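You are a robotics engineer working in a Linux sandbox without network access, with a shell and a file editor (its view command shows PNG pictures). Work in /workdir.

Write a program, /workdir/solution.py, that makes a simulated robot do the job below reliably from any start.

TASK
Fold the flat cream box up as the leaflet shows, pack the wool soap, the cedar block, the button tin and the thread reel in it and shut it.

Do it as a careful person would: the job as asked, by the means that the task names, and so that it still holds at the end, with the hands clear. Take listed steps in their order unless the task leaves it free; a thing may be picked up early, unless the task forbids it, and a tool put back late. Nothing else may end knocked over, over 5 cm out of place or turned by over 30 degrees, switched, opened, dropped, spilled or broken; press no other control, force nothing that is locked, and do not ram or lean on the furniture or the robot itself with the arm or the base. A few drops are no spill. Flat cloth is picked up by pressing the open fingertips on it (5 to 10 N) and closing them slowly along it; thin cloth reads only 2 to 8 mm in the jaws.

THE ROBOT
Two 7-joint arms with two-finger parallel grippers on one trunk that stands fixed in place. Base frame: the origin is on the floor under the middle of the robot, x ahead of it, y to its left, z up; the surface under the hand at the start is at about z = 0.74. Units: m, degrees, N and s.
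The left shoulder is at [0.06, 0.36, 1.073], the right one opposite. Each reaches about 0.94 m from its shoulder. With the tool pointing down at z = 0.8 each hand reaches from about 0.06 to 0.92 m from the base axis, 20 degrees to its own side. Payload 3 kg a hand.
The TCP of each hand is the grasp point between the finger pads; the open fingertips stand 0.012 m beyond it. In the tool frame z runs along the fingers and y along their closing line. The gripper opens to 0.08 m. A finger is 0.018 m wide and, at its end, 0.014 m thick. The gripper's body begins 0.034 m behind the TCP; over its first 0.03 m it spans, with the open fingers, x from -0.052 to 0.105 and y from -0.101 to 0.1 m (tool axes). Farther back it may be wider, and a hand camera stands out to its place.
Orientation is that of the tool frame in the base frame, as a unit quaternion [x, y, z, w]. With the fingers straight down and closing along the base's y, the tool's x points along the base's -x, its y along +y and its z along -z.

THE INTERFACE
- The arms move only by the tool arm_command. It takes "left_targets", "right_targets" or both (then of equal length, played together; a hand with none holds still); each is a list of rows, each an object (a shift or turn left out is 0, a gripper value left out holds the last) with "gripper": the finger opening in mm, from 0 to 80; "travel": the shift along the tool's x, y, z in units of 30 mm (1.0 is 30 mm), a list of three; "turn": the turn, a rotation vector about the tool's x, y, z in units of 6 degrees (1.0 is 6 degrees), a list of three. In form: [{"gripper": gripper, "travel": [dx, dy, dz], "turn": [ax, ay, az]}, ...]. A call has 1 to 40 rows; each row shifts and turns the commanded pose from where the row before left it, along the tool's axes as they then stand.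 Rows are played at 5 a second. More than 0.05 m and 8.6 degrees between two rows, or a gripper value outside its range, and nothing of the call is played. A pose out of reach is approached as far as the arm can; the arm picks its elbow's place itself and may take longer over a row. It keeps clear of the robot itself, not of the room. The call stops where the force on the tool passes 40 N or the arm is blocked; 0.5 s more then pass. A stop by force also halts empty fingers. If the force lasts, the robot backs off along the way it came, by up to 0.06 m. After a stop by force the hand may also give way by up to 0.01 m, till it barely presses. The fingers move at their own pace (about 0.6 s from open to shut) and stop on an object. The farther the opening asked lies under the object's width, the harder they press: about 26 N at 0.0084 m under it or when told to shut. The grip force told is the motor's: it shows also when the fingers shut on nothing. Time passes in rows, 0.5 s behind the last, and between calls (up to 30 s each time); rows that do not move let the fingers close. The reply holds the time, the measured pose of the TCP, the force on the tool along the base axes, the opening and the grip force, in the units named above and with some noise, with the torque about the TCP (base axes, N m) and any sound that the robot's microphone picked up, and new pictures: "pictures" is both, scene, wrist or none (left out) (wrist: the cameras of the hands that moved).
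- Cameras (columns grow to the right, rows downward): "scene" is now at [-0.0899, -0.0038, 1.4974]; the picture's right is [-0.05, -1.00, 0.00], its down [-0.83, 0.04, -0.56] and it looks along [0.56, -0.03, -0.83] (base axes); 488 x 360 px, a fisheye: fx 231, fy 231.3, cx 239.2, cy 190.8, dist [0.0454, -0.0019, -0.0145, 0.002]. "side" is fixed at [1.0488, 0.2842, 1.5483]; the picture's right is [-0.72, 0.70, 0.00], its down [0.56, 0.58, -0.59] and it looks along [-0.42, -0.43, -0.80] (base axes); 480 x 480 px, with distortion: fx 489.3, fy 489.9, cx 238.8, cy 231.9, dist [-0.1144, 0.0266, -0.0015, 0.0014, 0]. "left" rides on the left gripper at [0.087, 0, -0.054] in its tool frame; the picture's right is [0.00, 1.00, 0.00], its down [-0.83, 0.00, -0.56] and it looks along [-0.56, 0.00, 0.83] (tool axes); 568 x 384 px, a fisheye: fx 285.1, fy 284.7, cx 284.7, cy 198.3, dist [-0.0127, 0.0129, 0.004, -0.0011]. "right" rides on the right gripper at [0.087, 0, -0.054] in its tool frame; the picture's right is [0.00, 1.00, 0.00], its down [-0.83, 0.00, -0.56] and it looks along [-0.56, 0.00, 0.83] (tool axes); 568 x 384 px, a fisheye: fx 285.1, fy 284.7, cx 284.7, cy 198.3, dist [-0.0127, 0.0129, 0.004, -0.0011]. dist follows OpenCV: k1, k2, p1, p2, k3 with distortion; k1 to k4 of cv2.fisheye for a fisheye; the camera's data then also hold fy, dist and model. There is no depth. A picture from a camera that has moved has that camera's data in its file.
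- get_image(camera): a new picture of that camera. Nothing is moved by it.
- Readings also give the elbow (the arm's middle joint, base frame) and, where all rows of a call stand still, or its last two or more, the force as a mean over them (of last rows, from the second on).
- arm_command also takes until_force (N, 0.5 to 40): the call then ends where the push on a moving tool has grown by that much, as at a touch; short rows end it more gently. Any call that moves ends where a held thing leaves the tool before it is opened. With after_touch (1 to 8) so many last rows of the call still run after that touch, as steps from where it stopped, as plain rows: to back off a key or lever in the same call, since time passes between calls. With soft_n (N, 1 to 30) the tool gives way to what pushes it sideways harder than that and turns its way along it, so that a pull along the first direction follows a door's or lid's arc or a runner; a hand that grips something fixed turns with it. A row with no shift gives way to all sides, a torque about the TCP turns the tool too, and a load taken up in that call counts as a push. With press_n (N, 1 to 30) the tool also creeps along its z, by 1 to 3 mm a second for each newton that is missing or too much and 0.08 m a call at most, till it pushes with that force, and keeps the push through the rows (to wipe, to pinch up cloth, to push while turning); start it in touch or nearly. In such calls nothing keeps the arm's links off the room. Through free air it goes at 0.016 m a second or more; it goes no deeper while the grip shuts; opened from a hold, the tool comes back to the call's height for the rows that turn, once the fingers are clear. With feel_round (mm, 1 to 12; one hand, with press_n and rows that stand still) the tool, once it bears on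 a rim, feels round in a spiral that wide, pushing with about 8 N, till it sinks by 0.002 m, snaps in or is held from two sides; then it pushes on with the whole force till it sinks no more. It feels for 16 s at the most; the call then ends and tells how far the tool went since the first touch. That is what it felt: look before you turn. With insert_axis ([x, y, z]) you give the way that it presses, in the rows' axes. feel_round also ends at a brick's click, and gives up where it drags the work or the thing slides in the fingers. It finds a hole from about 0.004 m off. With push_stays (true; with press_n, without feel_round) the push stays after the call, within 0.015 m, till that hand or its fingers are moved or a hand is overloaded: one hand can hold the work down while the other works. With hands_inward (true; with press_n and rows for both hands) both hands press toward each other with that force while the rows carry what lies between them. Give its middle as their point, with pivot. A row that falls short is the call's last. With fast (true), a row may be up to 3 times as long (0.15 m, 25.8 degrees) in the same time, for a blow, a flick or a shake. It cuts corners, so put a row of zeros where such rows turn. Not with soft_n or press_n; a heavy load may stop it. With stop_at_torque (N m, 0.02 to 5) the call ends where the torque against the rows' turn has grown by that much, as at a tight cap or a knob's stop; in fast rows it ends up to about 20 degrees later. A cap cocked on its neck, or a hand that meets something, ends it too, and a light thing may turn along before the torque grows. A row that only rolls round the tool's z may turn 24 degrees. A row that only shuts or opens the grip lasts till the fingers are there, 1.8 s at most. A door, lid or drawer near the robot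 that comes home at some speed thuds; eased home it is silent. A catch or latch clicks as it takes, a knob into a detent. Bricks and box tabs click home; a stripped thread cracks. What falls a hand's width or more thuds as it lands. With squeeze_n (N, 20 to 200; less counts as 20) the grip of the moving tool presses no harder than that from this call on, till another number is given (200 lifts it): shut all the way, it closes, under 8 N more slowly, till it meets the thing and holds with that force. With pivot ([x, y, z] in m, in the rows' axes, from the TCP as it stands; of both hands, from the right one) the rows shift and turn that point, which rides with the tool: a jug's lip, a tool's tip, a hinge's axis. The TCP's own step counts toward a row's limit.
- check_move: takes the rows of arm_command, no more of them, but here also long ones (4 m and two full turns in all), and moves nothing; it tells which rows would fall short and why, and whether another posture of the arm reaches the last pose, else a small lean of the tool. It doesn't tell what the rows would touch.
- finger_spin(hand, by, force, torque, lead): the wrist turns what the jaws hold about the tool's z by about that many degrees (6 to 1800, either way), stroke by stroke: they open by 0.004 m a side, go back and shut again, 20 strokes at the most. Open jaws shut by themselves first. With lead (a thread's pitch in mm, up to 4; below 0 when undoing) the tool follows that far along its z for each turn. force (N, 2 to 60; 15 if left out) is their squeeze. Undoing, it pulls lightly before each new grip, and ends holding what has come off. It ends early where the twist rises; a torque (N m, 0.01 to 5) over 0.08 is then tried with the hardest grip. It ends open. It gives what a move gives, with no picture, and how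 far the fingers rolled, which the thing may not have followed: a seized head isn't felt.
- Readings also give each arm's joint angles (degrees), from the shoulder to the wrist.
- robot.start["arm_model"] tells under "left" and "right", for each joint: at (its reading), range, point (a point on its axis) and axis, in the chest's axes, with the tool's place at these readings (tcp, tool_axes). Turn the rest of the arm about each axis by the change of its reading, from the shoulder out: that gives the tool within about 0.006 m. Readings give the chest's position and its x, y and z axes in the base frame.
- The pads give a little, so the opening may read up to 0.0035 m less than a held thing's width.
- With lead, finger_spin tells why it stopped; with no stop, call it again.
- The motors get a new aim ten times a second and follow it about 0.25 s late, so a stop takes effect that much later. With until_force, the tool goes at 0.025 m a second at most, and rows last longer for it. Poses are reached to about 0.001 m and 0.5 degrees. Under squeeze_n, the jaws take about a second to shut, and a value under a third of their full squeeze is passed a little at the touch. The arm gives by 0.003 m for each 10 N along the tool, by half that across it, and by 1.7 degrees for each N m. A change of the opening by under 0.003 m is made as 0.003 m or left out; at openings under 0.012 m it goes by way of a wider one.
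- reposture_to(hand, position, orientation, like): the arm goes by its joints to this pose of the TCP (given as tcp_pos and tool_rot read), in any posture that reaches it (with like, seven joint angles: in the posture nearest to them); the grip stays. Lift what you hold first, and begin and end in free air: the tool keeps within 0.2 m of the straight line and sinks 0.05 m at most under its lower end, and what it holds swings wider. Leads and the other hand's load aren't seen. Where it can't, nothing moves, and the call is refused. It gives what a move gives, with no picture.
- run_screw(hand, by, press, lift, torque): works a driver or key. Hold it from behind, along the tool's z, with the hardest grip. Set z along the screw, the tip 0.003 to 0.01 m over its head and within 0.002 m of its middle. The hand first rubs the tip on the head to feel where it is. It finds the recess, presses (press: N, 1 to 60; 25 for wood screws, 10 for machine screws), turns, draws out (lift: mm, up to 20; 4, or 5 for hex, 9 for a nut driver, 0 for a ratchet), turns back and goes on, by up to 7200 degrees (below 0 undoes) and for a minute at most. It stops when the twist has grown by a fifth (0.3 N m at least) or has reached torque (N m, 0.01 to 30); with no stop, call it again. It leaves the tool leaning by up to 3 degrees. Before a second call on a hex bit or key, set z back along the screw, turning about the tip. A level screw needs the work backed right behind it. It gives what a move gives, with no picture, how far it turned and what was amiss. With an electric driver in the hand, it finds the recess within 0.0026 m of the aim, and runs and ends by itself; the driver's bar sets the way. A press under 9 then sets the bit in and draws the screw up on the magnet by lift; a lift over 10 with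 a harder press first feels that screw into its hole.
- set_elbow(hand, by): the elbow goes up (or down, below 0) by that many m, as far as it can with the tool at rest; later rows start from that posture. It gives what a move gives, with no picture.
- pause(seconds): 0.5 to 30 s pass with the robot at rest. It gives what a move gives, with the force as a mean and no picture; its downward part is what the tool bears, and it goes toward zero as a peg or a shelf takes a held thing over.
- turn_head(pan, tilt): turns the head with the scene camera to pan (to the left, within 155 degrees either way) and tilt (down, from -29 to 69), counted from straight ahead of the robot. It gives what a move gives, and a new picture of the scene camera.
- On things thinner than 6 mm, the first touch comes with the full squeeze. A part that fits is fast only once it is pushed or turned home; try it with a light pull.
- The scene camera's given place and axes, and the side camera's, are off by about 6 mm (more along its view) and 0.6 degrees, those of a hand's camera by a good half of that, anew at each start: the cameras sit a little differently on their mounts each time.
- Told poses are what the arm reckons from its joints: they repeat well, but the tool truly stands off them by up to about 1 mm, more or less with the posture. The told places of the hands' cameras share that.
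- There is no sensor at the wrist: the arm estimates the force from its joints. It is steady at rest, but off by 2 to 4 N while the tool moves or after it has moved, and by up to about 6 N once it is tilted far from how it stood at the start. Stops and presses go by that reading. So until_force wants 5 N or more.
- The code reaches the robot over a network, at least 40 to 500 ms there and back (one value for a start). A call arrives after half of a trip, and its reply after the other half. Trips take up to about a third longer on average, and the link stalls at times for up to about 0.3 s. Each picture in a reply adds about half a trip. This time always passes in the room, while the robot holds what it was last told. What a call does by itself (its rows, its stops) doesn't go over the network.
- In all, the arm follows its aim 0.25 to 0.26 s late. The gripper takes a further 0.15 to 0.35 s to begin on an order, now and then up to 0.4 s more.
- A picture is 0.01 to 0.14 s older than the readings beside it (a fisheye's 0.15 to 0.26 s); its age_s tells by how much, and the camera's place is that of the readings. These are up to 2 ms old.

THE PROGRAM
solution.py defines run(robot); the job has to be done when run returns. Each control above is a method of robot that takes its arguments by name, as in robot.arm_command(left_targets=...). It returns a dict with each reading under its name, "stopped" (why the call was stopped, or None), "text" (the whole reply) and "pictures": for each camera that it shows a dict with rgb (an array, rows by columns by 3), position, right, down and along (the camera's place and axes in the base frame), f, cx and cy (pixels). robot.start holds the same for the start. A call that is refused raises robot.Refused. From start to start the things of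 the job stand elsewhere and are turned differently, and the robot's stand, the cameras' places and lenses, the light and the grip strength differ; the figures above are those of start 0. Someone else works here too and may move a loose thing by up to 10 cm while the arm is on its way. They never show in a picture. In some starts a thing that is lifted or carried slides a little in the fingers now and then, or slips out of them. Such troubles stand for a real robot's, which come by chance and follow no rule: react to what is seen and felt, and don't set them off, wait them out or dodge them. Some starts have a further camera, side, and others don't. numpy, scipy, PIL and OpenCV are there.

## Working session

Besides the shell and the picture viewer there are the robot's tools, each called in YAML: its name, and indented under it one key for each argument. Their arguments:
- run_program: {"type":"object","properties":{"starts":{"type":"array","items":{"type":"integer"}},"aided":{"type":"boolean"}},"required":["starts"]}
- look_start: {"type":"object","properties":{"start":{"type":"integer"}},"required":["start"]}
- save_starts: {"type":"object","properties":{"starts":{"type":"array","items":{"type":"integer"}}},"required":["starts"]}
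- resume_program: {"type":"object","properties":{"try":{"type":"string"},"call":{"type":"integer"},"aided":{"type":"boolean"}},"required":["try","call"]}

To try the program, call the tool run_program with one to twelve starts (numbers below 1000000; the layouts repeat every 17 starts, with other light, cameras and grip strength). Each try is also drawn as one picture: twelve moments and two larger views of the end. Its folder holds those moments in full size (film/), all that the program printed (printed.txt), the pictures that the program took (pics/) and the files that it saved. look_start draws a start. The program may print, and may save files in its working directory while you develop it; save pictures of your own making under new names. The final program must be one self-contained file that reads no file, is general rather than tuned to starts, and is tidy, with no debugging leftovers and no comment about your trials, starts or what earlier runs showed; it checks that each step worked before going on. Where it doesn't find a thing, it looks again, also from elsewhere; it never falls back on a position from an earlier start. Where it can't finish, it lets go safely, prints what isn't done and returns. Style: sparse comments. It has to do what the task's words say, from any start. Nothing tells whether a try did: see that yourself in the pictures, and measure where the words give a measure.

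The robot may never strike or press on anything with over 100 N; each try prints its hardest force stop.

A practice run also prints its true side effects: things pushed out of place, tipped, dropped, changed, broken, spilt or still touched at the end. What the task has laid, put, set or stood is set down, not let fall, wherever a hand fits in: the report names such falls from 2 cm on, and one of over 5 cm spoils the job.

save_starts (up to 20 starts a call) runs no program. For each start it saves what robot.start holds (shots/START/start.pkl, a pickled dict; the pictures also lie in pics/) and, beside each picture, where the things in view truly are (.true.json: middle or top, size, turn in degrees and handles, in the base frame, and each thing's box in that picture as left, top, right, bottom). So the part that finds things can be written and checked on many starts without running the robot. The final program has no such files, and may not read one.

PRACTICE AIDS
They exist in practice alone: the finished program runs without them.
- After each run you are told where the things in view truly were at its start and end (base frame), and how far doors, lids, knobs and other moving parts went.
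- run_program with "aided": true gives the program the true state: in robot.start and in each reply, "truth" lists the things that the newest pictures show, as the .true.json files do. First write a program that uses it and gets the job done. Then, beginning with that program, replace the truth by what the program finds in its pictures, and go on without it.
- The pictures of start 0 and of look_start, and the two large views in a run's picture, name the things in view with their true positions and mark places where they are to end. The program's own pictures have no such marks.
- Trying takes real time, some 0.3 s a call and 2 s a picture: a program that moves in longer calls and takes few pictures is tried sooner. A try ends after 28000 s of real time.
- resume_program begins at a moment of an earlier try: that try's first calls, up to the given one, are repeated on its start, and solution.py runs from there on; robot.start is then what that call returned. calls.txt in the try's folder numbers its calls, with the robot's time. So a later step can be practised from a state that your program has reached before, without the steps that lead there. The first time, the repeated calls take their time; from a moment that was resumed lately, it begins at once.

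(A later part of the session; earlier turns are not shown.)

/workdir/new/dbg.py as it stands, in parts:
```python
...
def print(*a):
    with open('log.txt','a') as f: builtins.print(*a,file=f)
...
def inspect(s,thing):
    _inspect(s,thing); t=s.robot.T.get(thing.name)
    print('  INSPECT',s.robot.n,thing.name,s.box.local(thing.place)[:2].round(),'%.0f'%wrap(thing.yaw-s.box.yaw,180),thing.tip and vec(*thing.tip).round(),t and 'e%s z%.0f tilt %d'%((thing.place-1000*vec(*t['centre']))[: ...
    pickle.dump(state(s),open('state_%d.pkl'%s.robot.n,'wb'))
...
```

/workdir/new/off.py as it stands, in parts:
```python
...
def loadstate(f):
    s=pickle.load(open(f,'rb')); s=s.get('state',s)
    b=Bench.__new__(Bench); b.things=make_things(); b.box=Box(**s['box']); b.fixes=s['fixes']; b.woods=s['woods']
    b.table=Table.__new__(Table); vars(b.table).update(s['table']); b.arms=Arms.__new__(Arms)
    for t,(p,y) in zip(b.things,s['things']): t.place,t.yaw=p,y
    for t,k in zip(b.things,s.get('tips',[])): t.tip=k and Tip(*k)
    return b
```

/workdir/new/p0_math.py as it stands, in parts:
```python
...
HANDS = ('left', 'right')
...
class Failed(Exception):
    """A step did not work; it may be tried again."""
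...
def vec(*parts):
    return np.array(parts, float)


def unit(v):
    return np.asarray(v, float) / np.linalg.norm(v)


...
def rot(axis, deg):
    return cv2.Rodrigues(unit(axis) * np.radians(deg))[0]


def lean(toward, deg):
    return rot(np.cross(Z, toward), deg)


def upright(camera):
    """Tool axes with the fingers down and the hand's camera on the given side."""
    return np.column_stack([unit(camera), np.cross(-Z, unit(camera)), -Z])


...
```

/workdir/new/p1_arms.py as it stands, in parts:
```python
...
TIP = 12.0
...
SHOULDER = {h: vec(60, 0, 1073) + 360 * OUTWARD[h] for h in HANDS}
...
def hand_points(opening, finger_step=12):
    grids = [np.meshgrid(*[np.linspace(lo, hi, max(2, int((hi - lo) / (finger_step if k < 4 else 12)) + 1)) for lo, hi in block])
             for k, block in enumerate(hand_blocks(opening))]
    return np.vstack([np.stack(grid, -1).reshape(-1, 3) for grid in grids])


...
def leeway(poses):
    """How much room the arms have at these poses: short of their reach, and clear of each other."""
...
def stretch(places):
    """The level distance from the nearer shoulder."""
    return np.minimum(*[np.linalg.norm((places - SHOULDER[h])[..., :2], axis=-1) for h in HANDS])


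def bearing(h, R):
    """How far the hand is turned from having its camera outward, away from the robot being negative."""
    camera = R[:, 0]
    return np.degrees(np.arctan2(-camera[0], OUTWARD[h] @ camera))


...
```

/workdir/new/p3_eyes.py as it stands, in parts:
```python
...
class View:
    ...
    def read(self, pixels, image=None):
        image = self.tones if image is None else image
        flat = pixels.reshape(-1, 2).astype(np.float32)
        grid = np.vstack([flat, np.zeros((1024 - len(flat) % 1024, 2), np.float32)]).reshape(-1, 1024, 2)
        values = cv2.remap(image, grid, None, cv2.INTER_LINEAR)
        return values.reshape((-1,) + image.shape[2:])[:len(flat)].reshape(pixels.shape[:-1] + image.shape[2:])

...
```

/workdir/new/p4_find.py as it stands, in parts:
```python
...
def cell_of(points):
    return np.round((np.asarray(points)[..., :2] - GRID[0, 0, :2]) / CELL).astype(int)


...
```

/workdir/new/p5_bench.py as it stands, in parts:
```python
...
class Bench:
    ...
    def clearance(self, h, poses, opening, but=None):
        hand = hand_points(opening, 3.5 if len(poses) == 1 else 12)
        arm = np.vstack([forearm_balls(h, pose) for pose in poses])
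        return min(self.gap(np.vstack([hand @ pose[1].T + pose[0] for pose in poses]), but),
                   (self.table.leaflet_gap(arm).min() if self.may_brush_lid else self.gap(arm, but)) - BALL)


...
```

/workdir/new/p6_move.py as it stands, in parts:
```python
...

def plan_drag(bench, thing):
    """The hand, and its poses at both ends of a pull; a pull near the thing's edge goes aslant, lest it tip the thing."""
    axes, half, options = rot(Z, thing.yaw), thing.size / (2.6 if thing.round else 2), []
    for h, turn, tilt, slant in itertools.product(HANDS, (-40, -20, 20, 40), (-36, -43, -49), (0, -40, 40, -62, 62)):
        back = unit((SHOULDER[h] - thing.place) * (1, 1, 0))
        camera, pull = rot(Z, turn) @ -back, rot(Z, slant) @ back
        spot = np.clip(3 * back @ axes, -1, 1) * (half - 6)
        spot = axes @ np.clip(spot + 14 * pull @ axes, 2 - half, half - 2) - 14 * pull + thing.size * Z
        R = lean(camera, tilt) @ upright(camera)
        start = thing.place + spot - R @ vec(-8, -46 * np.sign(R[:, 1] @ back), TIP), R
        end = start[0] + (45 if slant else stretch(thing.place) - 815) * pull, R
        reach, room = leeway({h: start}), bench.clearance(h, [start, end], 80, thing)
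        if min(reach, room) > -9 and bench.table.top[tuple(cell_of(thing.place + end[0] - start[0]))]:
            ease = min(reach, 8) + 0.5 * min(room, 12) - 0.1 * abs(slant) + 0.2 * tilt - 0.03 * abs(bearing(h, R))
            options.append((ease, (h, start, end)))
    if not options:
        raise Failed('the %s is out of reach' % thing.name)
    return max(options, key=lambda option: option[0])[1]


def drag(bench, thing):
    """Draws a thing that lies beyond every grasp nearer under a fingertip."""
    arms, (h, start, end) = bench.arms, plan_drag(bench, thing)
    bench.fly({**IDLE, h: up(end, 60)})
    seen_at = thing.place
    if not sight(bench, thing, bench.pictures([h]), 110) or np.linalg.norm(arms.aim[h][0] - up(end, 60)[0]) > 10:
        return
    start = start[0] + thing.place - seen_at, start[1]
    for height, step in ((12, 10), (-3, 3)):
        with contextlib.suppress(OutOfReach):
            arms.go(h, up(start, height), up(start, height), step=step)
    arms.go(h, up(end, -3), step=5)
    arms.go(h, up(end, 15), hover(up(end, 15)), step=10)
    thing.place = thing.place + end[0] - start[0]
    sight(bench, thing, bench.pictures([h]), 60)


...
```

```bash
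cd /workdir/new && cat p7*.py; cat sm; cat off.py; cat o14.py; cat ed.py
```

```text
# ---------------------------------------------------------------- folding

def wall_point(angle, radius):
    """(outward, up) of a point on the outer face of a panel folded up from the table."""
    c, s = cs(angle)
    return vec(radius * c + CARD / 2 * s, radius * s + CARD / 2 * (1 - c))


def outer_corner(R, direction, opening=0, x=0):
    """The tool point at the outer edge of the fingertip that lies toward direction."""
    return vec(x, (FINGER + opening / 2) * np.sign(R[:, 1] @ direction), TIP)


def toward_robot(box):
    return -X * np.sign(box.axes[0, 0])


def come_down(bench, h, pose, opening):
    """Brings a hand from its own end of the box to just above pose."""
    arms = bench.arms
    arms.glide({h: [(pose[0] + bench.box.axes @ (40 * bench.side(h)) + 110 * Z, pose[1], opening), up(pose, 55), up(pose, 55)]})
    if arms.go(h, up(pose, 8), step=5, until_force=12):
        raise Failed('something is in the way')


def pin(bench, h, x, y, tilt, opening=80, force=26, against=0 * X):
    """Holds the card down with a leaning hand's fingertips."""
    arms, box, side = bench.arms, bench.box, bench.side(h)
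    pose = box.pose(vec(x, y, CARD), lean(side, tilt) @ upright(side), vec(8, 0, TIP))
    come_down(bench, h, pose, opening)
    arms.go(h, arms.loaded(h, pose, force * Z), arms.loaded(h, pose, force * Z + box.axes @ against), step=3)
    if arms.force(h)[2] < 0.4 * force:
        raise Failed('the card is not under the fingers')


class Fold:
    """Folds a flat panel up: a finger's side lifts its edge by friction, then pushes it over from behind."""

    def __init__(self, bench, h, name, length, camera, places, leans=(14, 20), opening=0):
        self.bench, self.arms, self.box, self.hand = bench, bench.arms, bench.box, h
        panel = PANELS[NAMES.index(name)]
        self.hinge, self.out, self.length = panel.hinge * (1, 1, 0), panel.out, length
        self.camera, self.places, self.leans, self.opening = camera, places, leans, opening
        self.corner = outer_corner(upright(camera), -self.out, opening, 8)
        self.shift = 0

    def pose(self, grip, point, tilt):
        tilt = min(tilt, 0.4 * tilt) if self.opening else tilt
        R = lean(self.out, tilt) @ lean(self.camera, self.leans[grip]) @ upright(self.camera)
        return self.box.pose(self.hinge + self.places[grip] + (point[0] + self.shift) * self.out + point[1] * Z, R, self.corner)

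    def on_edge(self, grip, angle, tilt, push, drop=0, down=0):
        point = wall_point(angle, self.length) - drop * cs(90 - tilt)
        force = self.box.axes @ (vec(self.out, Z).T @ cs(angle)) * push + down * Z
        return self.arms.loaded(self.hand, self.pose(grip, point, tilt), force)

    def key_poses(self):
        return [self.pose(0, (self.length + 8, 0), -3), self.pose(0, (self.length + 4, 22), 6),
                self.pose(1, (self.length + 2, 20), 10), self.pose(1, wall_point(150, 0.72 * self.length), 0)]

    def feel_edge(self, pushes):
        arms, h = self.arms, self.hand
        start = self.pose(0, (self.length + 4, 0), -3)
        come_down(self.bench, h, start, self.opening)
        arms.go(h, up(start, 2), arms.loaded(h, start, 3 * Z), step=5)
        for push in pushes:
            arms.go(h, self.on_edge(0, 0, -3, push, down=3), step=3)
            p, R = arms.pose(h)
            off = (self.box.local(p + R @ self.corner) - self.hinge) @ self.out - self.shift - self.length
            self.shift += off
            if push == pushes[-1] and off > -0.8:
                return
        raise Failed('the edge is not where it was seen')

    def lift(self, push):
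        """Tells whether the edge stayed on the finger."""
        arms, h = self.arms, self.hand
        self.feel_edge((7, push, push, push))
        arms.go(h, *[self.on_edge(0, angle, np.interp(angle, [8, 42], [-3, 8]), push) for angle in range(4, 47, 6)])
        held = arms.lag(h) @ self.box.axes @ self.out > 2
        arms.go(h, self.pose(0, (self.length + 4, 22), 5), self.pose(1, (self.length + 6, 14), 0))
        return held

    def push_over(self, start, top, dwell):
        arms, h, length = self.arms, self.hand, self.length
        x, z = wall_point(start, length)
        drop = np.clip(z - 1, 0, 0.36 * length)
        behind, way = self.pose(1, (x + 6, z - drop), 0), []
        if np.linalg.norm(behind[0] - arms.aim[h][0]) > 25:
            come_down(self.bench, h, behind, self.opening)
        arms.go(h, behind, behind, behind, self.on_edge(1, start, 0, 7, drop), step=3)
        for angle in np.arange(start, min(85, top), 7):
            way.append(self.on_edge(1, angle, np.interp(angle, [20, 45, 60, 90], [0, 10, 10, 0]),
                                    np.interp(angle, [35, 70], [9, 0]), np.interp(angle, [45, 75], [drop, 0.28 * length])))
        for angle in np.linspace(min(92, top), top, int(max(top - 92, 0) / 8) + 2):
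            force = self.box.axes @ (vec(self.out, Z).T @ cs(angle - 90)) * np.interp(angle, [92, 140], [4, 8])
            way.append(arms.loaded(h, self.pose(1, wall_point(angle, 0.72 * length), 0), force))
        arms.go(h, *way, step=8)
        arms.wait(dwell)
        back = [self.pose(1, wall_point(angle, 0.72 * length), 0) for angle in np.linspace(top, 60, 6)]
        arms.go(h, *back, self.pose(1, (0.8 * length, 55), 0))


def persist(bench, what, focus, creases, done, action, tries=7):
    """Repeats an action till a look at the box shows that it has worked."""
    for count in range(tries + 1):
        if count or focus != bench.focus:
            moved = bench.notice_moves(bench.look(focus, creases if count else ()), unpacked(bench))
            if moved:
                clear_way(bench, bench.box, moved)
                bench.look(focus)
        if done(bench.box.angles):
            return
        if count < tries:
            attempt(bench, what, action, count)
    raise Failed(what + ' did not work')


def fold_panel(bench, name, focus, stances, goal, top=160, dwell=10, push=12):
    """stances gives the choice of (fold, pinning hand, where it pins, its opening)."""
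    def room(stance):
        fold, holder, (x, y), _ = stance
        side = bench.side(holder)
        pinned = bench.box.pose(vec(x, y, CARD), lean(side, 21) @ upright(side))
        return min(leeway({fold.hand: pose, holder: pinned}) for pose in fold.key_poses())

    def action(count):
        fold, holder, (x, y), opening = max(stances(), key=room)
        angle = bench.box.angles[name]
        pin(bench, holder, x, y, 21, opening, 28, -4.5 * fold.out)
        if angle > 9 or fold.lift(push + min(count, 3)):
            fold.push_over(angle if angle > 9 else 15, top + 4 * (angle > goal - 15), dwell)

    ears = {child.name: (-36, 6) for child in PANELS if child.parent == name}
    persist(bench, 'folding the ' + name, focus, {name: (0, 0.66 * top), **ears}, lambda angles: angles[name] > goal, action)


def fold_sides(bench):
    for s, side in SIDES.items():
        def stances():
            return [(Fold(bench, h, side + ' side', SIDE_HEIGHT, bench.side(h), (12 * bench.side(h), 42 * bench.side(h))),
                     holder, (-14 * s, 50 * bench.side(holder)[1]), 80) for h, holder in (HANDS, HANDS[::-1])]

        fold_panel(bench, side + ' side', 0, stances, 82)


def sweep_ear(bench, h, s, top=155):
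    """A fingertip swings the ear at this hand's end of a side wall round into the box."""
    arms, box, end = bench.arms, bench.box, bench.side(h)
    c, n = cs(box.angles[SIDES[s] + ' side'])
    along, inward = vec(s * c, 0, n), vec(-s * n, 0, c)

    def pose(angle, gap=0, height=None):
        ear, face = vec(end, inward).T @ cs(angle), vec(end, inward).T @ cs(angle + 90)
        radius = np.interp(angle, [-40, 0, 55, 90, 150], [24, 35, 35, 28, 30])
        radius -= vec(12, 8.5, 0) * np.clip(2 * face, -1, 1) @ ear
        point = s * SIDE_X * X + EAR_Y * end + 14 * along + radius * ear - (1.5 + gap + np.abs(face) @ (12, 8.5, 0)) * face
        point[2] = height or np.interp(angle, [40, 115], [8, 15])
        return box.pose(point, lean(s * X, np.interp(angle, [40, 80], [9, 0])) @ lean(end, 10) @ upright(end))

    come_down(bench, h, pose(-45, 6), 0)
    arms.go(h, pose(-45, 6), *map(pose, np.linspace(-35, top, 15)), step=12)
    arms.wait(3)
    arms.go(h, *map(pose, np.linspace(top, 60, 5)), pose(60, height=65))


def straighten(bench, h, s):
    """Nudges a side wall upright."""
    end = bench.side(h)
    R, corner = lean(end, 10) @ upright(end), outer_corner(upright(end), -s * X, x=8)
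    way = [(97, 60), (97, 29), (86, 29), (81, 29), (81, 29), (92, 29), (92, 60)]
    bench.arms.go(h, *[bench.box.pose(vec(s * x, 35 * end[1], z), R, corner) for x, z in way], step=12)


def fold_ears(bench):
    for end, h, holder, hold in ((' back ear', bench.back, bench.front, (-58, 14, 70)),
                                 (' front ear', bench.front, bench.back, (130, 12, 80))):
        def action(count):
            pin(bench, holder, 0, *hold, force=20)
            for s, side in SIDES.items():
                if bench.box.angles[side + end] < 80:
                    sweep_ear(bench, h, s, 155 + 3 * min(count, 2))
                    if h == bench.front:
                        straighten(bench, h, s)

        creases = {side + end: (-36, 120) for side in SIDES.values()}
        persist(bench, 'folding the ears', 0, {**{side + ' side': (72, 100) for side in SIDES.values()}, **creases},
                lambda angles: min(angles[name] for name in creases) >= 80, action, 4)


class Front:
    """Raises the front wall by its far edge and rolls the inner wall over the ears into its slots."""

    LENGTH = FRONT_HEIGHT + RIM_WIDTH + INNER_HEIGHT
    OPENING = 44
    BEND = ((-132.2, 42.4, 0), (-121.6, 49.8, 0), (-106.9, 55.6, 0), (-98, 60.9, 0), (-86.6, 64.9, 3),
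            (-75.3, 67, 6), (-65.6, 66.9, 6), (-55.6, 64.9, 5), (-48.5, 61.4, 4))
    ROLL = ((-51, 54, -92), (-46, 47, -85), (-43, 41, -80), (-42, 33, -76), (-42, 26, -73), (-42, 19, -70),
            (-42, 13, -70), (-42, 8, -70), (-47, 8, -69), (-52, 8, -68), (-57, 8, -67), (-60, 8, -65))
    GATHER = ((-85, 27, 32, 50), (-76, 29, 32, 42), (-71, 29, 30, 34), (-71, 28, 18, 28))

    def __init__(self, bench):
        self.bench, self.arms, self.box, self.hand = bench, bench.arms, bench.box, bench.front
        self.R, self.shift = upright(toward_robot(self.box)), 1.7

    def pose(self, y, z, tilt=0, opening=OPENING):
        return self.box.pose(vec(0, y, z), lean(-Y, tilt) @ self.R, outer_corner(self.R, Y, opening)) + (opening,)

    def on_edge(self, angle, tilt, push, down=0, drop=0):
        x, z = wall_point(angle, self.LENGTH)
        force = self.box.axes @ (vec(-Y, Z).T @ cs(angle)) * push + down * Z
        return self.arms.loaded(self.hand, self.pose(FRONT_Y - x - self.shift, z - drop, tilt), force)

    def edge(self):
        R, t = self.box.frames()[NAMES.index('inner wall')]
        return self.box.local(R @ vec(0, FRONT_Y - self.LENGTH, 0) + t)[1:]

    def lift(self):
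        arms, h = self.arms, self.hand
        start = self.pose(FRONT_Y - self.LENGTH - 5, 0, -3)
        come_down(self.bench, h, start, self.OPENING)
        arms.go(h, up(start, 2), arms.loaded(h, start, 3 * Z), step=5)
        for _ in range(3):
            arms.go(h, self.on_edge(0, -3, 7, down=3), step=3)
            p, R = arms.pose(h)
            edge = self.box.local(p + R @ outer_corner(self.R, Y, arms.opening(h)))[1]
            off = FRONT_Y - self.LENGTH - self.shift - edge
            self.shift += off
            if off > -0.8:
                break
        arms.go(h, *[self.on_edge(angle, np.interp(angle, [5, 40], [-3, 10]), np.interp(angle, [20, 45], [7, 5]))
                     for angle in range(4, 45, 5)])
        arms.go(h, self.pose(-155, 45, 3))

    def bend(self):
        arms, h, (y, z) = self.arms, self.hand, self.edge()
        start, angle = self.pose(y - 6, max(z - 5, 0.5)), np.degrees(np.arctan2(z, FRONT_Y - y))
        come_down(self.bench, h, start, self.OPENING)
        arms.go(h, start, *[self.on_edge(a, 0, 5, drop=5) for a in np.linspace(max(angle, 4), max(angle, 27), 4)], step=8)
        arms.go(h, *[self.pose(*point) for point in self.BEND], step=5)

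    def gather(self):
        """Raises a wall that has sprung back half rolled: the outer finger lifts it, the inner one bears on it."""
        x, z = wall_point(min(self.box.angles['front wall'], 50), FRONT_HEIGHT)
        way = [self.box.pose(vec(0, y, height), lean(-Y, tilt) @ self.R, outer_corner(self.R, -Y, opening - 2 * FINGER)) + (opening,)
               for y, height, tilt, opening in ((FRONT_Y - x - 9, max(z - 8, 1), 32, 58),) + self.GATHER]
        come_down(self.bench, self.hand, way[0], way[0][2])
        for pose in way:
            self.arms.go(self.hand, pose, step=4)

    def roll(self, first):
        arms, h, holder = self.arms, self.hand, self.bench.back
        p, R = arms.pose(holder)
        arms.go(holder, *[(p + self.box.axes @ step, R) for step in ((0, 0, 4), (0, 35, 8), (0, 70, 70))], step=20)
        for inner, z, outer in self.ROLL[first:]:
            arms.go(h, self.pose(inner + FINGER, z, 0, inner - outer), step=4)
            if arms.force(h)[2] > 20:
                arms.go(h, up(arms.pose(h), 2), grip=60)
                raise Failed('the inner wall has caught on something')

    def straddle(self):
        self.arms.glide({self.bench.back: [self.box.pose(vec(0, 160, 170), upright(Y))]})
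        come_down(self.bench, self.hand, self.pose(-29, 30, 0, 40), 40)

    def latch(self):
        """Drags the pinched inner wall down into its slots."""
        arms, h, pinch = self.arms, self.hand, self.arms.aim[self.hand]
        for force in (12, 20, 26, 30, 32):
            if arms.clicks < 2:
                arms.go(h, arms.loaded(h, up(pinch, -4), force * Z), step=3)
        arms.go(h, up(pinch, -5), step=4)
        arms.go(h, arms.aim[h], grip=60)
        arms.go(h, up(pinch, 62), step=10)


def fold_front(bench):
    """The front wall stays upright only once both its tabs have clicked home."""
    def holds(angles):
        return angles['front wall'] > 84 and (bench.arms.clicks >= 2 or len(pinches) > 4)

    def action(count):
        front, angles = Front(bench), bench.box.angles
        if angles['front wall'] <= 84:
            pin(bench, bench.back, 0, 52, 24, 0, 24)
        if front.edge()[1] < 5 and angles['front wall'] < 30:
            return front.lift()
        if angles['front wall'] > 84:
            pinches.append(count)
            front.straddle()
            front.roll(6)
        elif angles['rim'] + angles['inner wall'] < 70:
            front.bend()
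            front.roll(0)
        else:
            front.gather()
            front.roll(5)
        angles.update(TRAY)
        front.latch()

    pinches, creases = [], {'front wall': (0, 93), 'rim': (0, 100), 'inner wall': (0, 110)}
    persist(bench, 'rolling the front wall', -30, creases, holds, action, 12)
    bench.box.angles.update(TRAY)


def fold_wings(bench):
    for s, side in SIDES.items():
        def stances():
            return [(Fold(bench, bench.back, side + ' wing', WING_HEIGHT, Y, (187 * Y, 200 * Y)), bench.front, (-14 * s, 126), 80)]

        fold_panel(bench, side + ' wing', 150, stances, 90)


def fold_flap(bench):
    """The flap is left well short of square, so that it springs against the front wall when tucked in."""
    def stances():
        near = toward_robot(bench.box)
        fold = Fold(bench, bench.back, 'flap', FLAP_HEIGHT, near, (54 * near, 54 * near), (12, 12), 70)
        return [(fold, bench.front, (-14 * near[0], 148), 50)]

    fold_panel(bench, 'flap', 150, stances, 44, 96, 0.5, 14)
#!/usr/bin/env python3
import sys,glob,os,re
n=int(sys.argv[1]) if len(sys.argv)>1 else 1
for d in sorted(sorted(glob.glob('/workdir/runs/*'),key=os.path.getmtime)[-n:]):
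    print('===',d.split('/')[-1]); cur=[]; 
    if not os.path.exists(d+'/log.txt'): print(open(d+'/printed.txt').read()[-1500:]); continue
    L=open(d+'/log.txt').readlines(); key=lambda l:re.match(r'\s*look (\d+) ag=(\S+)',l); best={}
    for i,l in enumerate(L):
        if key(l): best[key(l)[1]]=max(best.get(key(l)[1],('',0)),(key(l)[2],i))
    for l in [l for i,l in enumerate(L) if not key(l) or best[key(l)[1]][1]==i]:
        l=l.strip()
        m=re.match(r'look (\d+) ag=(\S+) at \[.*?\] \S+(?: err \[(.*?)\] (\S+))?(.*)',l)
        if m:
            e=[float(x) for x in (m[3] or '0').split()]; s=re.sub(r' [RL][bf]e=-\S+','',m[5]); s=re.sub(r'(-?\d+)\((-?\d+)\)',lambda k:k[1] if abs(int(k[1])-int(k[2]))<4 else k[0],s); s=re.sub(r' (rim|inner)=\S+| flap=\d+\(8.\)| [RL]side=8[0-3]','',s)
            if float(m[2])<0.3: cur+=[m[1]+'?']*(cur[-1:]!=[m[1]+'?']); continue
            if float(m[2])<0.58: s+=' ag'+m[2]
            if max(map(abs,e))>2.6: s+=' ERR%s'%e
            if s and not re.fullmatch(r" back=[34].( flap=\S+)?",s): cur.append(m[1]+s)
        elif l.startswith('carry'):
            m=re.match(r'carry (\d+) \w+ (\w+) (.)\w+ turn (\S+) tilt (\S+) lift (\S+) \d (.*) -> (.*) off (.*) err (.*)',l); 
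            f=lambda s:','.join('%.0f'%float(x) for x in re.findall(r'-?\d+\.?\d*',s))
            cur.append(f'{m[1]} {m[2]} {m[3]}{m[4]}/{m[5]}/{m[6]} {f(m[7])} off {f(m[9])} e {f(m[10])}')
        elif l.startswith('##'): w=l.split(); print(' ',w[1],w[3],' '.join(w[7:]),'|','; '.join(cur)); cur=[]
        elif 'held thing' in l and l.startswith('STOP'): cur.append('H'+l.split()[1])
        elif l.endswith('as the arm can: row 1') or 'row 1 (row 1: the wrist' in l: cur.append('R'+l.split()[1])
        elif ': stopped in row' not in l: cur.append(l.replace('heard: ','').replace(' hand out of reach, approached as far as the arm can','').replace('the force on the tool passed its limit at','').split('(the read')[0][:130])
    print('  ','; '.join(cur[:24]+cur[24:][-4:]))
os.system('date +%T')
import glob,pickle,sys
src=''.join(open(f).read() for f in sorted(glob.glob('/workdir/new/p[0-9]_*.py')))
exec(src)
np.set_printoptions(precision=1,suppress=True,linewidth=200)
def tname(n): return n[15:].replace('lid wing','wing').replace('lid flap','flap').replace('wall top','rim')
def load(f):
    d=pickle.load(open(f,'rb')); s=d['state']
    views=[View(c,p,d['hands'],s['fixes'][c],s['woods'][c]) for c,p in d['views']]
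    b=Bench.__new__(Bench); b.things=make_things(); b.box=Box(**s['box']); b.fixes=s['fixes']; b.woods=s['woods']
    for t,(p,y) in zip(b.things,s['things']): t.place,t.yaw=p,y
    T=d['truth']; A={tname(n):t['now'] for n,t in T.items() if 'now' in t}
    return b,views,d,T.get('flat cream box'),A
def draw(views,box,name,scale=2):
    from PIL import Image
    out=[]
    for v in views:
        im=cv2.resize(v.picture['rgb'],None,fx=scale,fy=scale,interpolation=cv2.INTER_CUBIC)
        o=Outline(v,box,3); ag=o.agreement()
        for p,a in zip(v.project(o.points),ag): cv2.circle(im,tuple(int(round((c+0.5)*scale-0.5)) for c in p),1,(0,255,0) if a>0.5 else (255,0,0),-1)
        out.append(im[:, 110*scale:460*scale])
    Image.fromarray(np.hstack(out)).save(name)
def picviews(run,lo,hi,fixes=None):
    import json
    from PIL import Image
    fixes=fixes or {c:np.zeros(6) for c in CAMERAS}; woods={c:np.zeros(3) for c in CAMERAS}; P=[]
    for f in sorted(glob.glob(f'/workdir/runs/{run}/pics/*.png')):
        n,c=f.split('/')[-1][:-4].split('_')
        if lo<=int(n)<=hi and c!='side':
            p=json.load(open(f[:-3]+'json')); p['rgb']=np.array(Image.open(f).convert('RGB')); P.append((int(n),c,p))
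    def hand(p):
        R=vec(p['right'],p['down'],p['along']).T@vec((0,1,0),(-0.8264,0,-0.5631),CAMERA_AXIS); return 1000*vec(*p['position'])-R@CAMERA_PLACE,R,80
    return [View(c,p,[hand(min((q for q in P if q[1]==h),key=lambda q:abs(q[0]-n))[2]) for h in HANDS],fixes[c],woods[c]) for n,c,p in P],fixes
def loadstate(f):
    s=pickle.load(open(f,'rb')); s=s.get('state',s)
    b=Bench.__new__(Bench); b.things=make_things(); b.box=Box(**s['box']); b.fixes=s['fixes']; b.woods=s['woods']
    b.table=Table.__new__(Table); vars(b.table).update(s['table']); b.arms=Arms.__new__(Arms)
    for t,(p,y) in zip(b.things,s['things']): t.place,t.yaw=p,y
    for t,k in zip(b.things,s.get('tips',[])): t.tip=k and Tip(*k)
    return b
exec(open('off.py').read())
bench=loadstate('/workdir/runs/130_start117/state_382.pkl'); thing=bench.things[0]; print(thing.place,thing.yaw)
thing.place=vec(934,-38,740); h='right'; axes = rot(Z, thing.yaw)
for inset,tilt,turn in itertools.product((9,),(-42,-47,-51),(-35,-28,28,35)):
        back = unit((SHOULDER[h] - thing.place) * (1, 1, 0))
        spot = axes @ (np.clip(back @ axes * (1 if thing.round else 3), -1, 1) * (thing.size / 2 - inset)) + thing.size * Z
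        camera = rot(Z, turn) @ -back
        R = lean(camera, tilt) @ upright(camera)
        pose = thing.place + spot - R @ vec(-8, -46 * np.sign(R[:, 1] @ back), TIP), R
        print(inset,tilt,turn,spot,leeway({h: pose}).round(1),bench.clearance(h, [pose, hover(pose), (pose[0] + DRAG * back, R)], 80, thing).round(),bearing(h,R).round())
def sub(f,a,b):
    import glob
    f=glob.glob('/workdir/new/'+f+'*.py')[0]
    s=open(f).read(); assert s.count(a)==1,(f,a,s.count(a)); open(f,'w').write(s.replace(a,b))
```

```bash
cd /workdir/new && cat > o15.py <<'E'
exec(open('off.py').read())
bench=loadstate(glob.glob('/workdir/runs/125_start117/state_364.pkl')[0]); thing=bench.things[0]; print(thing.place,thing.yaw,[ (t.name,t.size) for t in bench.things])
thing.place=vec(934,-38,740); axes = rot(Z, thing.yaw); half=thing.size/2
out=[]
for h,inset,tilt,turn,finger,roll in itertools.product(HANDS,(11,),(-36,-43,-49,-54),(-40,-20,0,20,40),(1,-1),(8,15)):
        back = unit((SHOULDER[h] - thing.place) * (1, 1, 0))
        spot = axes @ (np.clip(back @ axes * 3, -1, 1) * (half - inset)) + thing.size * Z
        camera = rot(Z, turn) @ -back
        R = rot(camera,roll*finger)@lean(camera, tilt) @ upright(camera)
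        pose = thing.place + spot - R @ vec(-8, 52*finger, TIP), R
        low=(hand_points(80)[-400:]@R.T+pose[0])[:,2].min()
        out.append((leeway({h: pose}).round(1),h,tilt,turn,finger,roll,bench.clearance(h, [pose, (pose[0] + 60 * back, R)], 80, thing).round(),bearing(h,R).round(),stretch(thing.place+spot).round()))
for o in sorted(out)[::-1][:25]: print(*o)
E
python3 o15.py; sed -n 1,80p p4*.py
```

```text
[849. -46. 740.] 28 [('wool soap', array([56., 36., 19.])), ('cedar block', array([55., 32., 18.])), ('button tin', array([42., 42., 18.])), ('thread reel', array([32., 32., 21.]))]
-4.2 right -54 -20 -1 8 -23.0 -101.0 914.0
-4.3 right -54 20 1 8 -4.0 -119.0 914.0
-4.8 right -54 20 1 15 -7.0 -111.0 914.0
-4.8 right -54 -20 -1 15 -16.0 -110.0 914.0
-5.7 right -54 40 1 8 -23.0 -139.0 914.0
-5.8 right -54 -40 -1 8 3.0 -81.0 914.0
-7.1 right -49 20 1 8 -13.0 -121.0 914.0
-7.1 right -49 -20 -1 8 -26.0 -99.0 914.0
-8.8 right -49 20 1 15 -25.0 -114.0 914.0
-8.8 right -49 -20 -1 15 -27.0 -107.0 914.0
-10.1 right -49 40 1 8 -34.0 -141.0 914.0
-10.2 right -49 -40 -1 8 -9.0 -79.0 914.0
-12.6 right -43 20 1 8 -19.0 -123.0 914.0
-12.6 right -43 -20 -1 8 -28.0 -98.0 914.0
-12.9 right -54 40 1 15 -41.0 -131.0 914.0
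-13.0 right -54 -40 -1 15 -3.0 -90.0 914.0
-15.6 right -43 20 1 15 -21.0 -117.0 914.0
-15.6 right -43 -20 -1 15 -19.0 -104.0 914.0
-16.9 right -43 40 1 8 -29.0 -143.0 914.0
-16.9 right -43 -40 -1 8 -4.0 -78.0 914.0
-18.6 right -49 40 1 15 -36.0 -134.0 914.0
-18.7 right -49 -40 -1 15 2.0 -87.0 914.0
-18.7 right -54 0 -1 15 -54.0 -130.0 914.0
-18.8 right -49 0 1 15 -19.0 -94.0 914.0
-18.8 right -49 0 -1 15 -46.0 -127.0 914.0
# ---------------------------------------------------------------- finding things

CELL = 4.0
GRID = np.stack(np.meshgrid(np.arange(200, 1050, CELL), np.arange(-620, 480, CELL), [0], indexing='ij'), -1)[:, :, 0]


def cell_of(points):
    return np.round((np.asarray(points)[..., :2] - GRID[0, 0, :2]) / CELL).astype(int)


def paint(polygons, shape=GRID.shape[:2], origin=GRID[0, 0, :2]):
    mask = np.zeros(shape, np.uint8)
    for corners in polygons:
        cv2.fillConvexPoly(mask, cv2.convexHull(np.round((corners[:, :2] - origin) / CELL * 8).astype(np.int32)[:, ::-1]), 1, shift=3)
    return mask


def cast(eye, points, height):
    return eye + (points - eye) * (eye[2] - height) / (eye[2] - points[:, 2:])


def distance_from(mask):
    return CELL * cv2.distanceTransform(1 - mask.astype(np.uint8), cv2.DIST_L2, 5)


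def from_above(view, height, solids=()):
    """The picture laid on a level plane, and where it is to be trusted."""
    points = GRID + height * Z
    return view.read(view.project(points)), view.sees_map(points, solids)


def warmth(tones):
    return tones[..., 1] - 0.5 * tones[..., 2]


def box_guesses(view, box, yaws, reach=330):
    """Poses of the box at which its outline best parts pale card from warm wood."""
    height = box.origin[2]
    tones, seen = from_above(view, height)
    middle = seen & (np.abs(GRID[..., :2] - box.origin[:2]).max(-1) < 230)
    wood = warmth(view.wood) if view.wood.any() else np.percentile(warmth(tones)[middle], 80)
    warm = np.where(seen, np.clip((warmth(tones) - wood) / 0.12 + 0.5, -0.5, 0.5), 0).astype(np.float32)
    rated = []
    for yaw in yaws:
        turned = box.but(turn=yaw - box.yaw)
        centre = turned.world(55 * Y)
        inside = paint([cast(view.eye, corners, height) - centre for corners in turned.corners()], (121, 121), -60 * CELL)
        ring = (distance_from(inside) < 14) & (inside == 0)
        rim = (distance_from(1 - inside) < 14) & (inside > 0)
        score = cv2.filter2D(warm, -1, (ring / ring.sum() - rim / rim.sum()).astype(np.float32))
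        score[np.abs(GRID[..., :2] - centre[:2]).max(-1) > reach] = -1
        k = np.unravel_index(score.argmax(), score.shape)
        rated.append((score[k], turned.but(GRID[k] + height * Z - centre)))
    guesses = []
    for _, guess in sorted(rated, key=lambda pair: -pair[0]):
        if all(abs(wrap(guess.yaw - other.yaw)) > 20 for other in guesses):
            guesses.append(guess)
    return guesses[:3]


def wood_tone(view, box):
    tones, seen = from_above(view, box.origin[2], solids=box.solids())
    gap = distance_from(paint(box.corners()))
    tones = tones[seen & (gap > 8) & (gap < 90)]
    if len(tones) < 50:
        return None
    return np.median(tones[warmth(tones) > np.percentile(warmth(tones), 40)], 0)


class Table:
    """The bare part of the table: its near edge, its left edge and the foot of the leaflet."""

    def __init__(self, view, box, covered):
        self.height = box.origin[2]
        tones = from_above(view, self.height)[0]
        off, sheen = cv2.blur(tones, (2, 2)) - wood_tone(view, box), 0
        for _ in range(4):
            wood = (warmth(off) - sheen > -0.085) & (warmth(off) - sheen < 0.15) & (off[..., 0] > -1)
            bare = cv2.morphologyEx((wood | covered).astype(np.uint8), cv2.MORPH_OPEN, np.ones((3, 3)))
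            labels = cv2.connectedComponents(bare, connectivity=4)[1]
```

```bash
cd /workdir/new && python3 - <<'E'
import re
s=open('p6_move.py').read()
a=s.index('def plan_drag'); b=s.index('def drag(')
s=s[:a]+'''def plan_drag(bench, thing):
    """The hand, and its poses at both ends of a pull with the outer edge of one fingertip."""
    axes, half, options = rot(Z, thing.yaw), thing.size / 2, []
    for h, turn, tilt, inset in itertools.product(HANDS, (-40, -30, -20, 20, 30, 40), (-38, -46, -52), (16, 12, 9)):
        back, finger = unit((SHOULDER[h] - thing.place) * (1, 1, 0)), np.sign(turn)
        camera = rot(Z, turn) @ -back
        spot = axes @ (np.clip(back @ axes * (1 if thing.round else 3), -1, 1) * (half - inset)) + thing.size * Z
        R = rot(camera, 10 * finger) @ lean(camera, tilt) @ upright(camera)
        start = thing.place + spot - R @ vec(-8, 52 * finger, TIP), R
        end = start[0] + (stretch(thing.place) - 820) * back, R
        reach, room = leeway({h: start}), bench.clearance(h, [start, end], 80, thing)
        if reach > -9 and room > 0 and bench.table.top[tuple(cell_of(thing.place + end[0] - start[0]))]:
            options.append((min(reach, 6) + 0.5 * min(room, 12) + 0.7 * inset + 0.2 * tilt, (h, start, end)))
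    if not options:
        raise Failed('the %s is out of reach' % thing.name)
    return max(options, key=lambda option: option[0])[1]


'''+s[b:]
open('p6_move.py','w').write(s)
E
cat > o15.py <<'E'
exec(open('off.py').read())
bench=loadstate(glob.glob('/workdir/runs/125_start117/state_364.pkl')[0]); thing=bench.things[0]
for p in ((934,-38),(920,-38),(900,-38),(900,40),(920,-120),(930,100),(940,-200)):
  thing.place=vec(*p,740)
  try:
    h,s,e=plan_drag(bench,thing); print(p,stretch(thing.place),h,s[0],s[1][:,2]*100,leeway({h:s}),bench.clearance(h,[s,e],80,thing),(hand_points(80)[100:]@s[1].T+s[0])[:,2].min())
  except Failed as e: print(p,stretch(thing.place),e)
E
python3 o15.py
cat > extra.py <<'E'
def test(bench): bench.things[0].place=vec(930,-38,740); bench.inspect(bench.things[0])
STAGES=[test,fetch]
E
./bld 125_start117 364 test fetch
```

```text
(934, -38) 931.429009640563 right [902.8 -91.  781.5] [ 75.8 -23.9 -60.6] -2.245535140500351 0.9951993291218528 765.4915329010549
(920, -38) 918.3049602392442 right [892.3 -90.9 781.5] [ 76.  -23.5 -60.6] 7.36424911520885 15.890216774225792 765.4915329010549
(900, -38) 899.6021342793713 right [856.3  -6.9 782.2] [ 37.5  50.7 -77.6] 5.735877550422401 21.303079758479612 778.4806795302851
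(900, 40) 898.8882021697693 left [844.4  15.1 781.9] [ 24.5 -68.7 -68.4] 8.567654741232673 14.924366760929502 772.9015661602995
(920, -120) 892.8605714219887 right [ 887.7 -168.4  782.2] [ 50.4 -37.9 -77.6] 5.776617561118314 14.129116765165485 782.6343543542572
(930, 100) 908.0198235721509 left [912.5 144.6 781.9] [ 71.1  16.3 -68.4] 5.531020162991808 12.244340588660975 772.9015661602995
(940, -200) 894.4271909999159 the wool soap is out of reach
```

resume_program:
  try: "124_start117"
  call: 388
  aided: true

```text
start 117: the program ran to its end; ended at 714 s after 66 calls; force stops 0; side effects: none; picture: runs/136_start117/film.png
truly, at the start (base frame, m): flat cream box middle [0.684, 0.075, 0.741], turned 160.0 degrees; wool soap middle [0.853, -0.043, 0.749], turned 25.0 degrees; flat cream box inside top [0.683, 0.074, 0.743], turned 160.0 degrees; cedar block middle [0.878, 0.155, 0.749], turned -126.0 degrees; button tin middle [0.482, 0.121, 0.749], turned -70.0 degrees; thread reel middle [0.478, -0.025, 0.75], turned 47.0 degrees; box leaflet middle [0.641, -0.35, 0.873], turned 168.0 degrees; flat cream box lid flap middle [0.601, -0.154, 0.741], turned to 0.0 degrees (shut 90.0, open 0.0); flat cream box left lid wing middle [0.712, -0.115, 0.741], turned to 0.0 degrees (shut 90.0, open 0.0); flat cream box lid middle [0.627, -0.082, 0.741], turned to -0.0 degrees (shut 90.0, open 0.0); flat cream box right front ear middle [0.619, 0.192, 0.741], turned to -0.0 degrees (shut 90.0, open 0.0); flat cream box right side middle [0.589, 0.11, 0.741], turned to 0.0 degrees (shut 90.0, open 0.0); flat cream box right lid wing middle [0.54, -0.053, 0.741], turned to 0.0 degrees (shut 90.0, open 0.0); flat cream box wall top middle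 [0.721, 0.178, 0.741], turned to -0.0 degrees (shut 90.0, open 0.0); flat cream box inner wall middle [0.729, 0.199, 0.741], turned to 0.0 degrees (shut 90.0, open 0.0); flat cream box front wall middle [0.713, 0.156, 0.741], turned to -0.0 degrees (shut 90.0, open 0.0)
truly, at the end (base frame, m): flat cream box middle [0.592, 0.159, 0.742], turned 179.0 degrees; wool soap middle [0.934, -0.038, 0.749], turned 24.0 degrees; flat cream box inside top [0.592, 0.157, 0.743], turned 179.0 degrees; cedar block middle [0.756, 0.199, 0.749], turned 175.0 degrees; button tin middle [0.464, -0.1, 0.749], turned -70.0 degrees; thread reel middle [0.838, 0.199, 0.75], turned 47.0 degrees; flat cream box wall top middle [0.593, 0.222, 0.781], turned to 80.7 degrees (shut 90.0, open 0.0); flat cream box inner wall middle [0.593, 0.218, 0.762], turned to 98.1 degrees (shut 90.0, open 0.0); flat cream box front wall middle [0.593, 0.225, 0.761], turned to 89.3 degrees (shut 90.0, open 0.0); flat cream box left front ear middle [0.651, 0.221, 0.762], turned to 89.5 degrees (shut 90.0, open 0.0); flat cream box lid middle [0.59, -0.009, 0.742], turned to 0.0 degrees (shut 90.0, open 0.0); flat cream box left lid wing middle [0.665, -0.012, 0.756], turned to 96.7 degrees (shut 90.0, open 0.0); flat cream box right lid wing middle [0.513, -0.01, 0.756], turned to 92.9 degrees (shut 90.0, open 0.0); flat cream box left back ear middle [0.651, 0.094, 0.762], turned to 88.0 degrees (shut 90.0, open 0.0); flat cream box right side middle [0.511, 0.16, 0.761], turned to 91.2 degrees (shut 90.0, open 0.0); flat cream box left side middle [0.674, 0.157, 0.761], turned to 88.3 degrees (shut 90.0, open 0.0)
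truly, parts that move: flat cream box lid flap turns from 90 (shut) to 0 (open) degrees: 0 at the start, 0 to 48.6 on the way, 48.6 at the end; flat cream box left lid wing turns from 90 (shut) to 0 (open) degrees: 0 at the start, 0 to 96.7 on the way, 96.7 at the end; flat cream box lid turns from 90 (shut) to 0 (open) degrees: -0 at the start, -0 to -0 on the way, 0 at the end; flat cream box right front ear turns from 90 (shut) to 0 (open) degrees: -0 at the start, -0 to -0 on the way, -0 at the end; flat cream box right side turns from 90 (shut) to 0 (open) degrees: 0 at the start, 0 to 91.2 on the way, 91.2 at the end; flat cream box right lid wing turns from 90 (shut) to 0 (open) degrees: 0 at the start, 0 to 92.9 on the way, 92.9 at the end; flat cream box wall top turns from 90 (shut) to 0 (open) degrees: -0 at the start, -0 to 80.7 on the way, 80.7 at the end; flat cream box inner wall turns from 90 (shut) to 0 (open) degrees: 0 at the start, 0 to 98.1 on the way, 98.1 at the end
```

```bash
cd /workdir/new && ./sm 1; cat ../runs/136_start117/log.txt | tail -30; grep drag ../runs/136_start117/trace.txt | head -30
```

```text
07:57:21
=== 136_start117
  test 380  | INSPECT 380 wool soap [-347.  190.] 27 None e[2. 1.] z9 tilt 0
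  fetch 430  | fetching the wool soap: the wool soap is out of reach; fetching the wool soap: the wool soap is out of reach; fetching the wool soap: the wool soap is out of reach; fetching the wool soap: the wool soap is out of reach; fetching the wool soap: the wool soap is out of reach; fetching the wool soap: the wool soap is out of reach; 406 block l90/19/12 873,154 off 0,-1 e 0,0,-5,0; 422 reel l150/19/30 696,-183 off 1,-1 e -1,0,0,0
   
  look 372 ag=0.78 at [591.6 158.  740. ] 179.2 err [-0.4 -1. ] 0.2
  INSPECT 380 wool soap [-347.  190.] 27 None e[2. 1.] z9 tilt 0
## test call 380 t 635.0
fetching the wool soap: the wool soap is out of reach
fetching the wool soap: the wool soap is out of reach
fetching the wool soap: the wool soap is out of reach
fetching the wool soap: the wool soap is out of reach
fetching the wool soap: the wool soap is out of reach
fetching the wool soap: the wool soap is out of reach
  carry 406 cedar block left turn 90 tilt 19 lift 12 2 [873. 154.] -> [756. 200.] off [ 0. -1.] err (array([0., 0.]), -5, 0)
  carry 422 thread reel left turn 150 tilt 19 lift 30 2 [ 696. -183.] -> [836. 200.] off [ 1. -1.] err (array([-1.,  0.]), 0, 0)
  look 430 ag=0.80 at [591.6 157.7 740. ] 179.2 err [-0.4 -1.3] 0.2
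## fetch call 430 t 713.7
```

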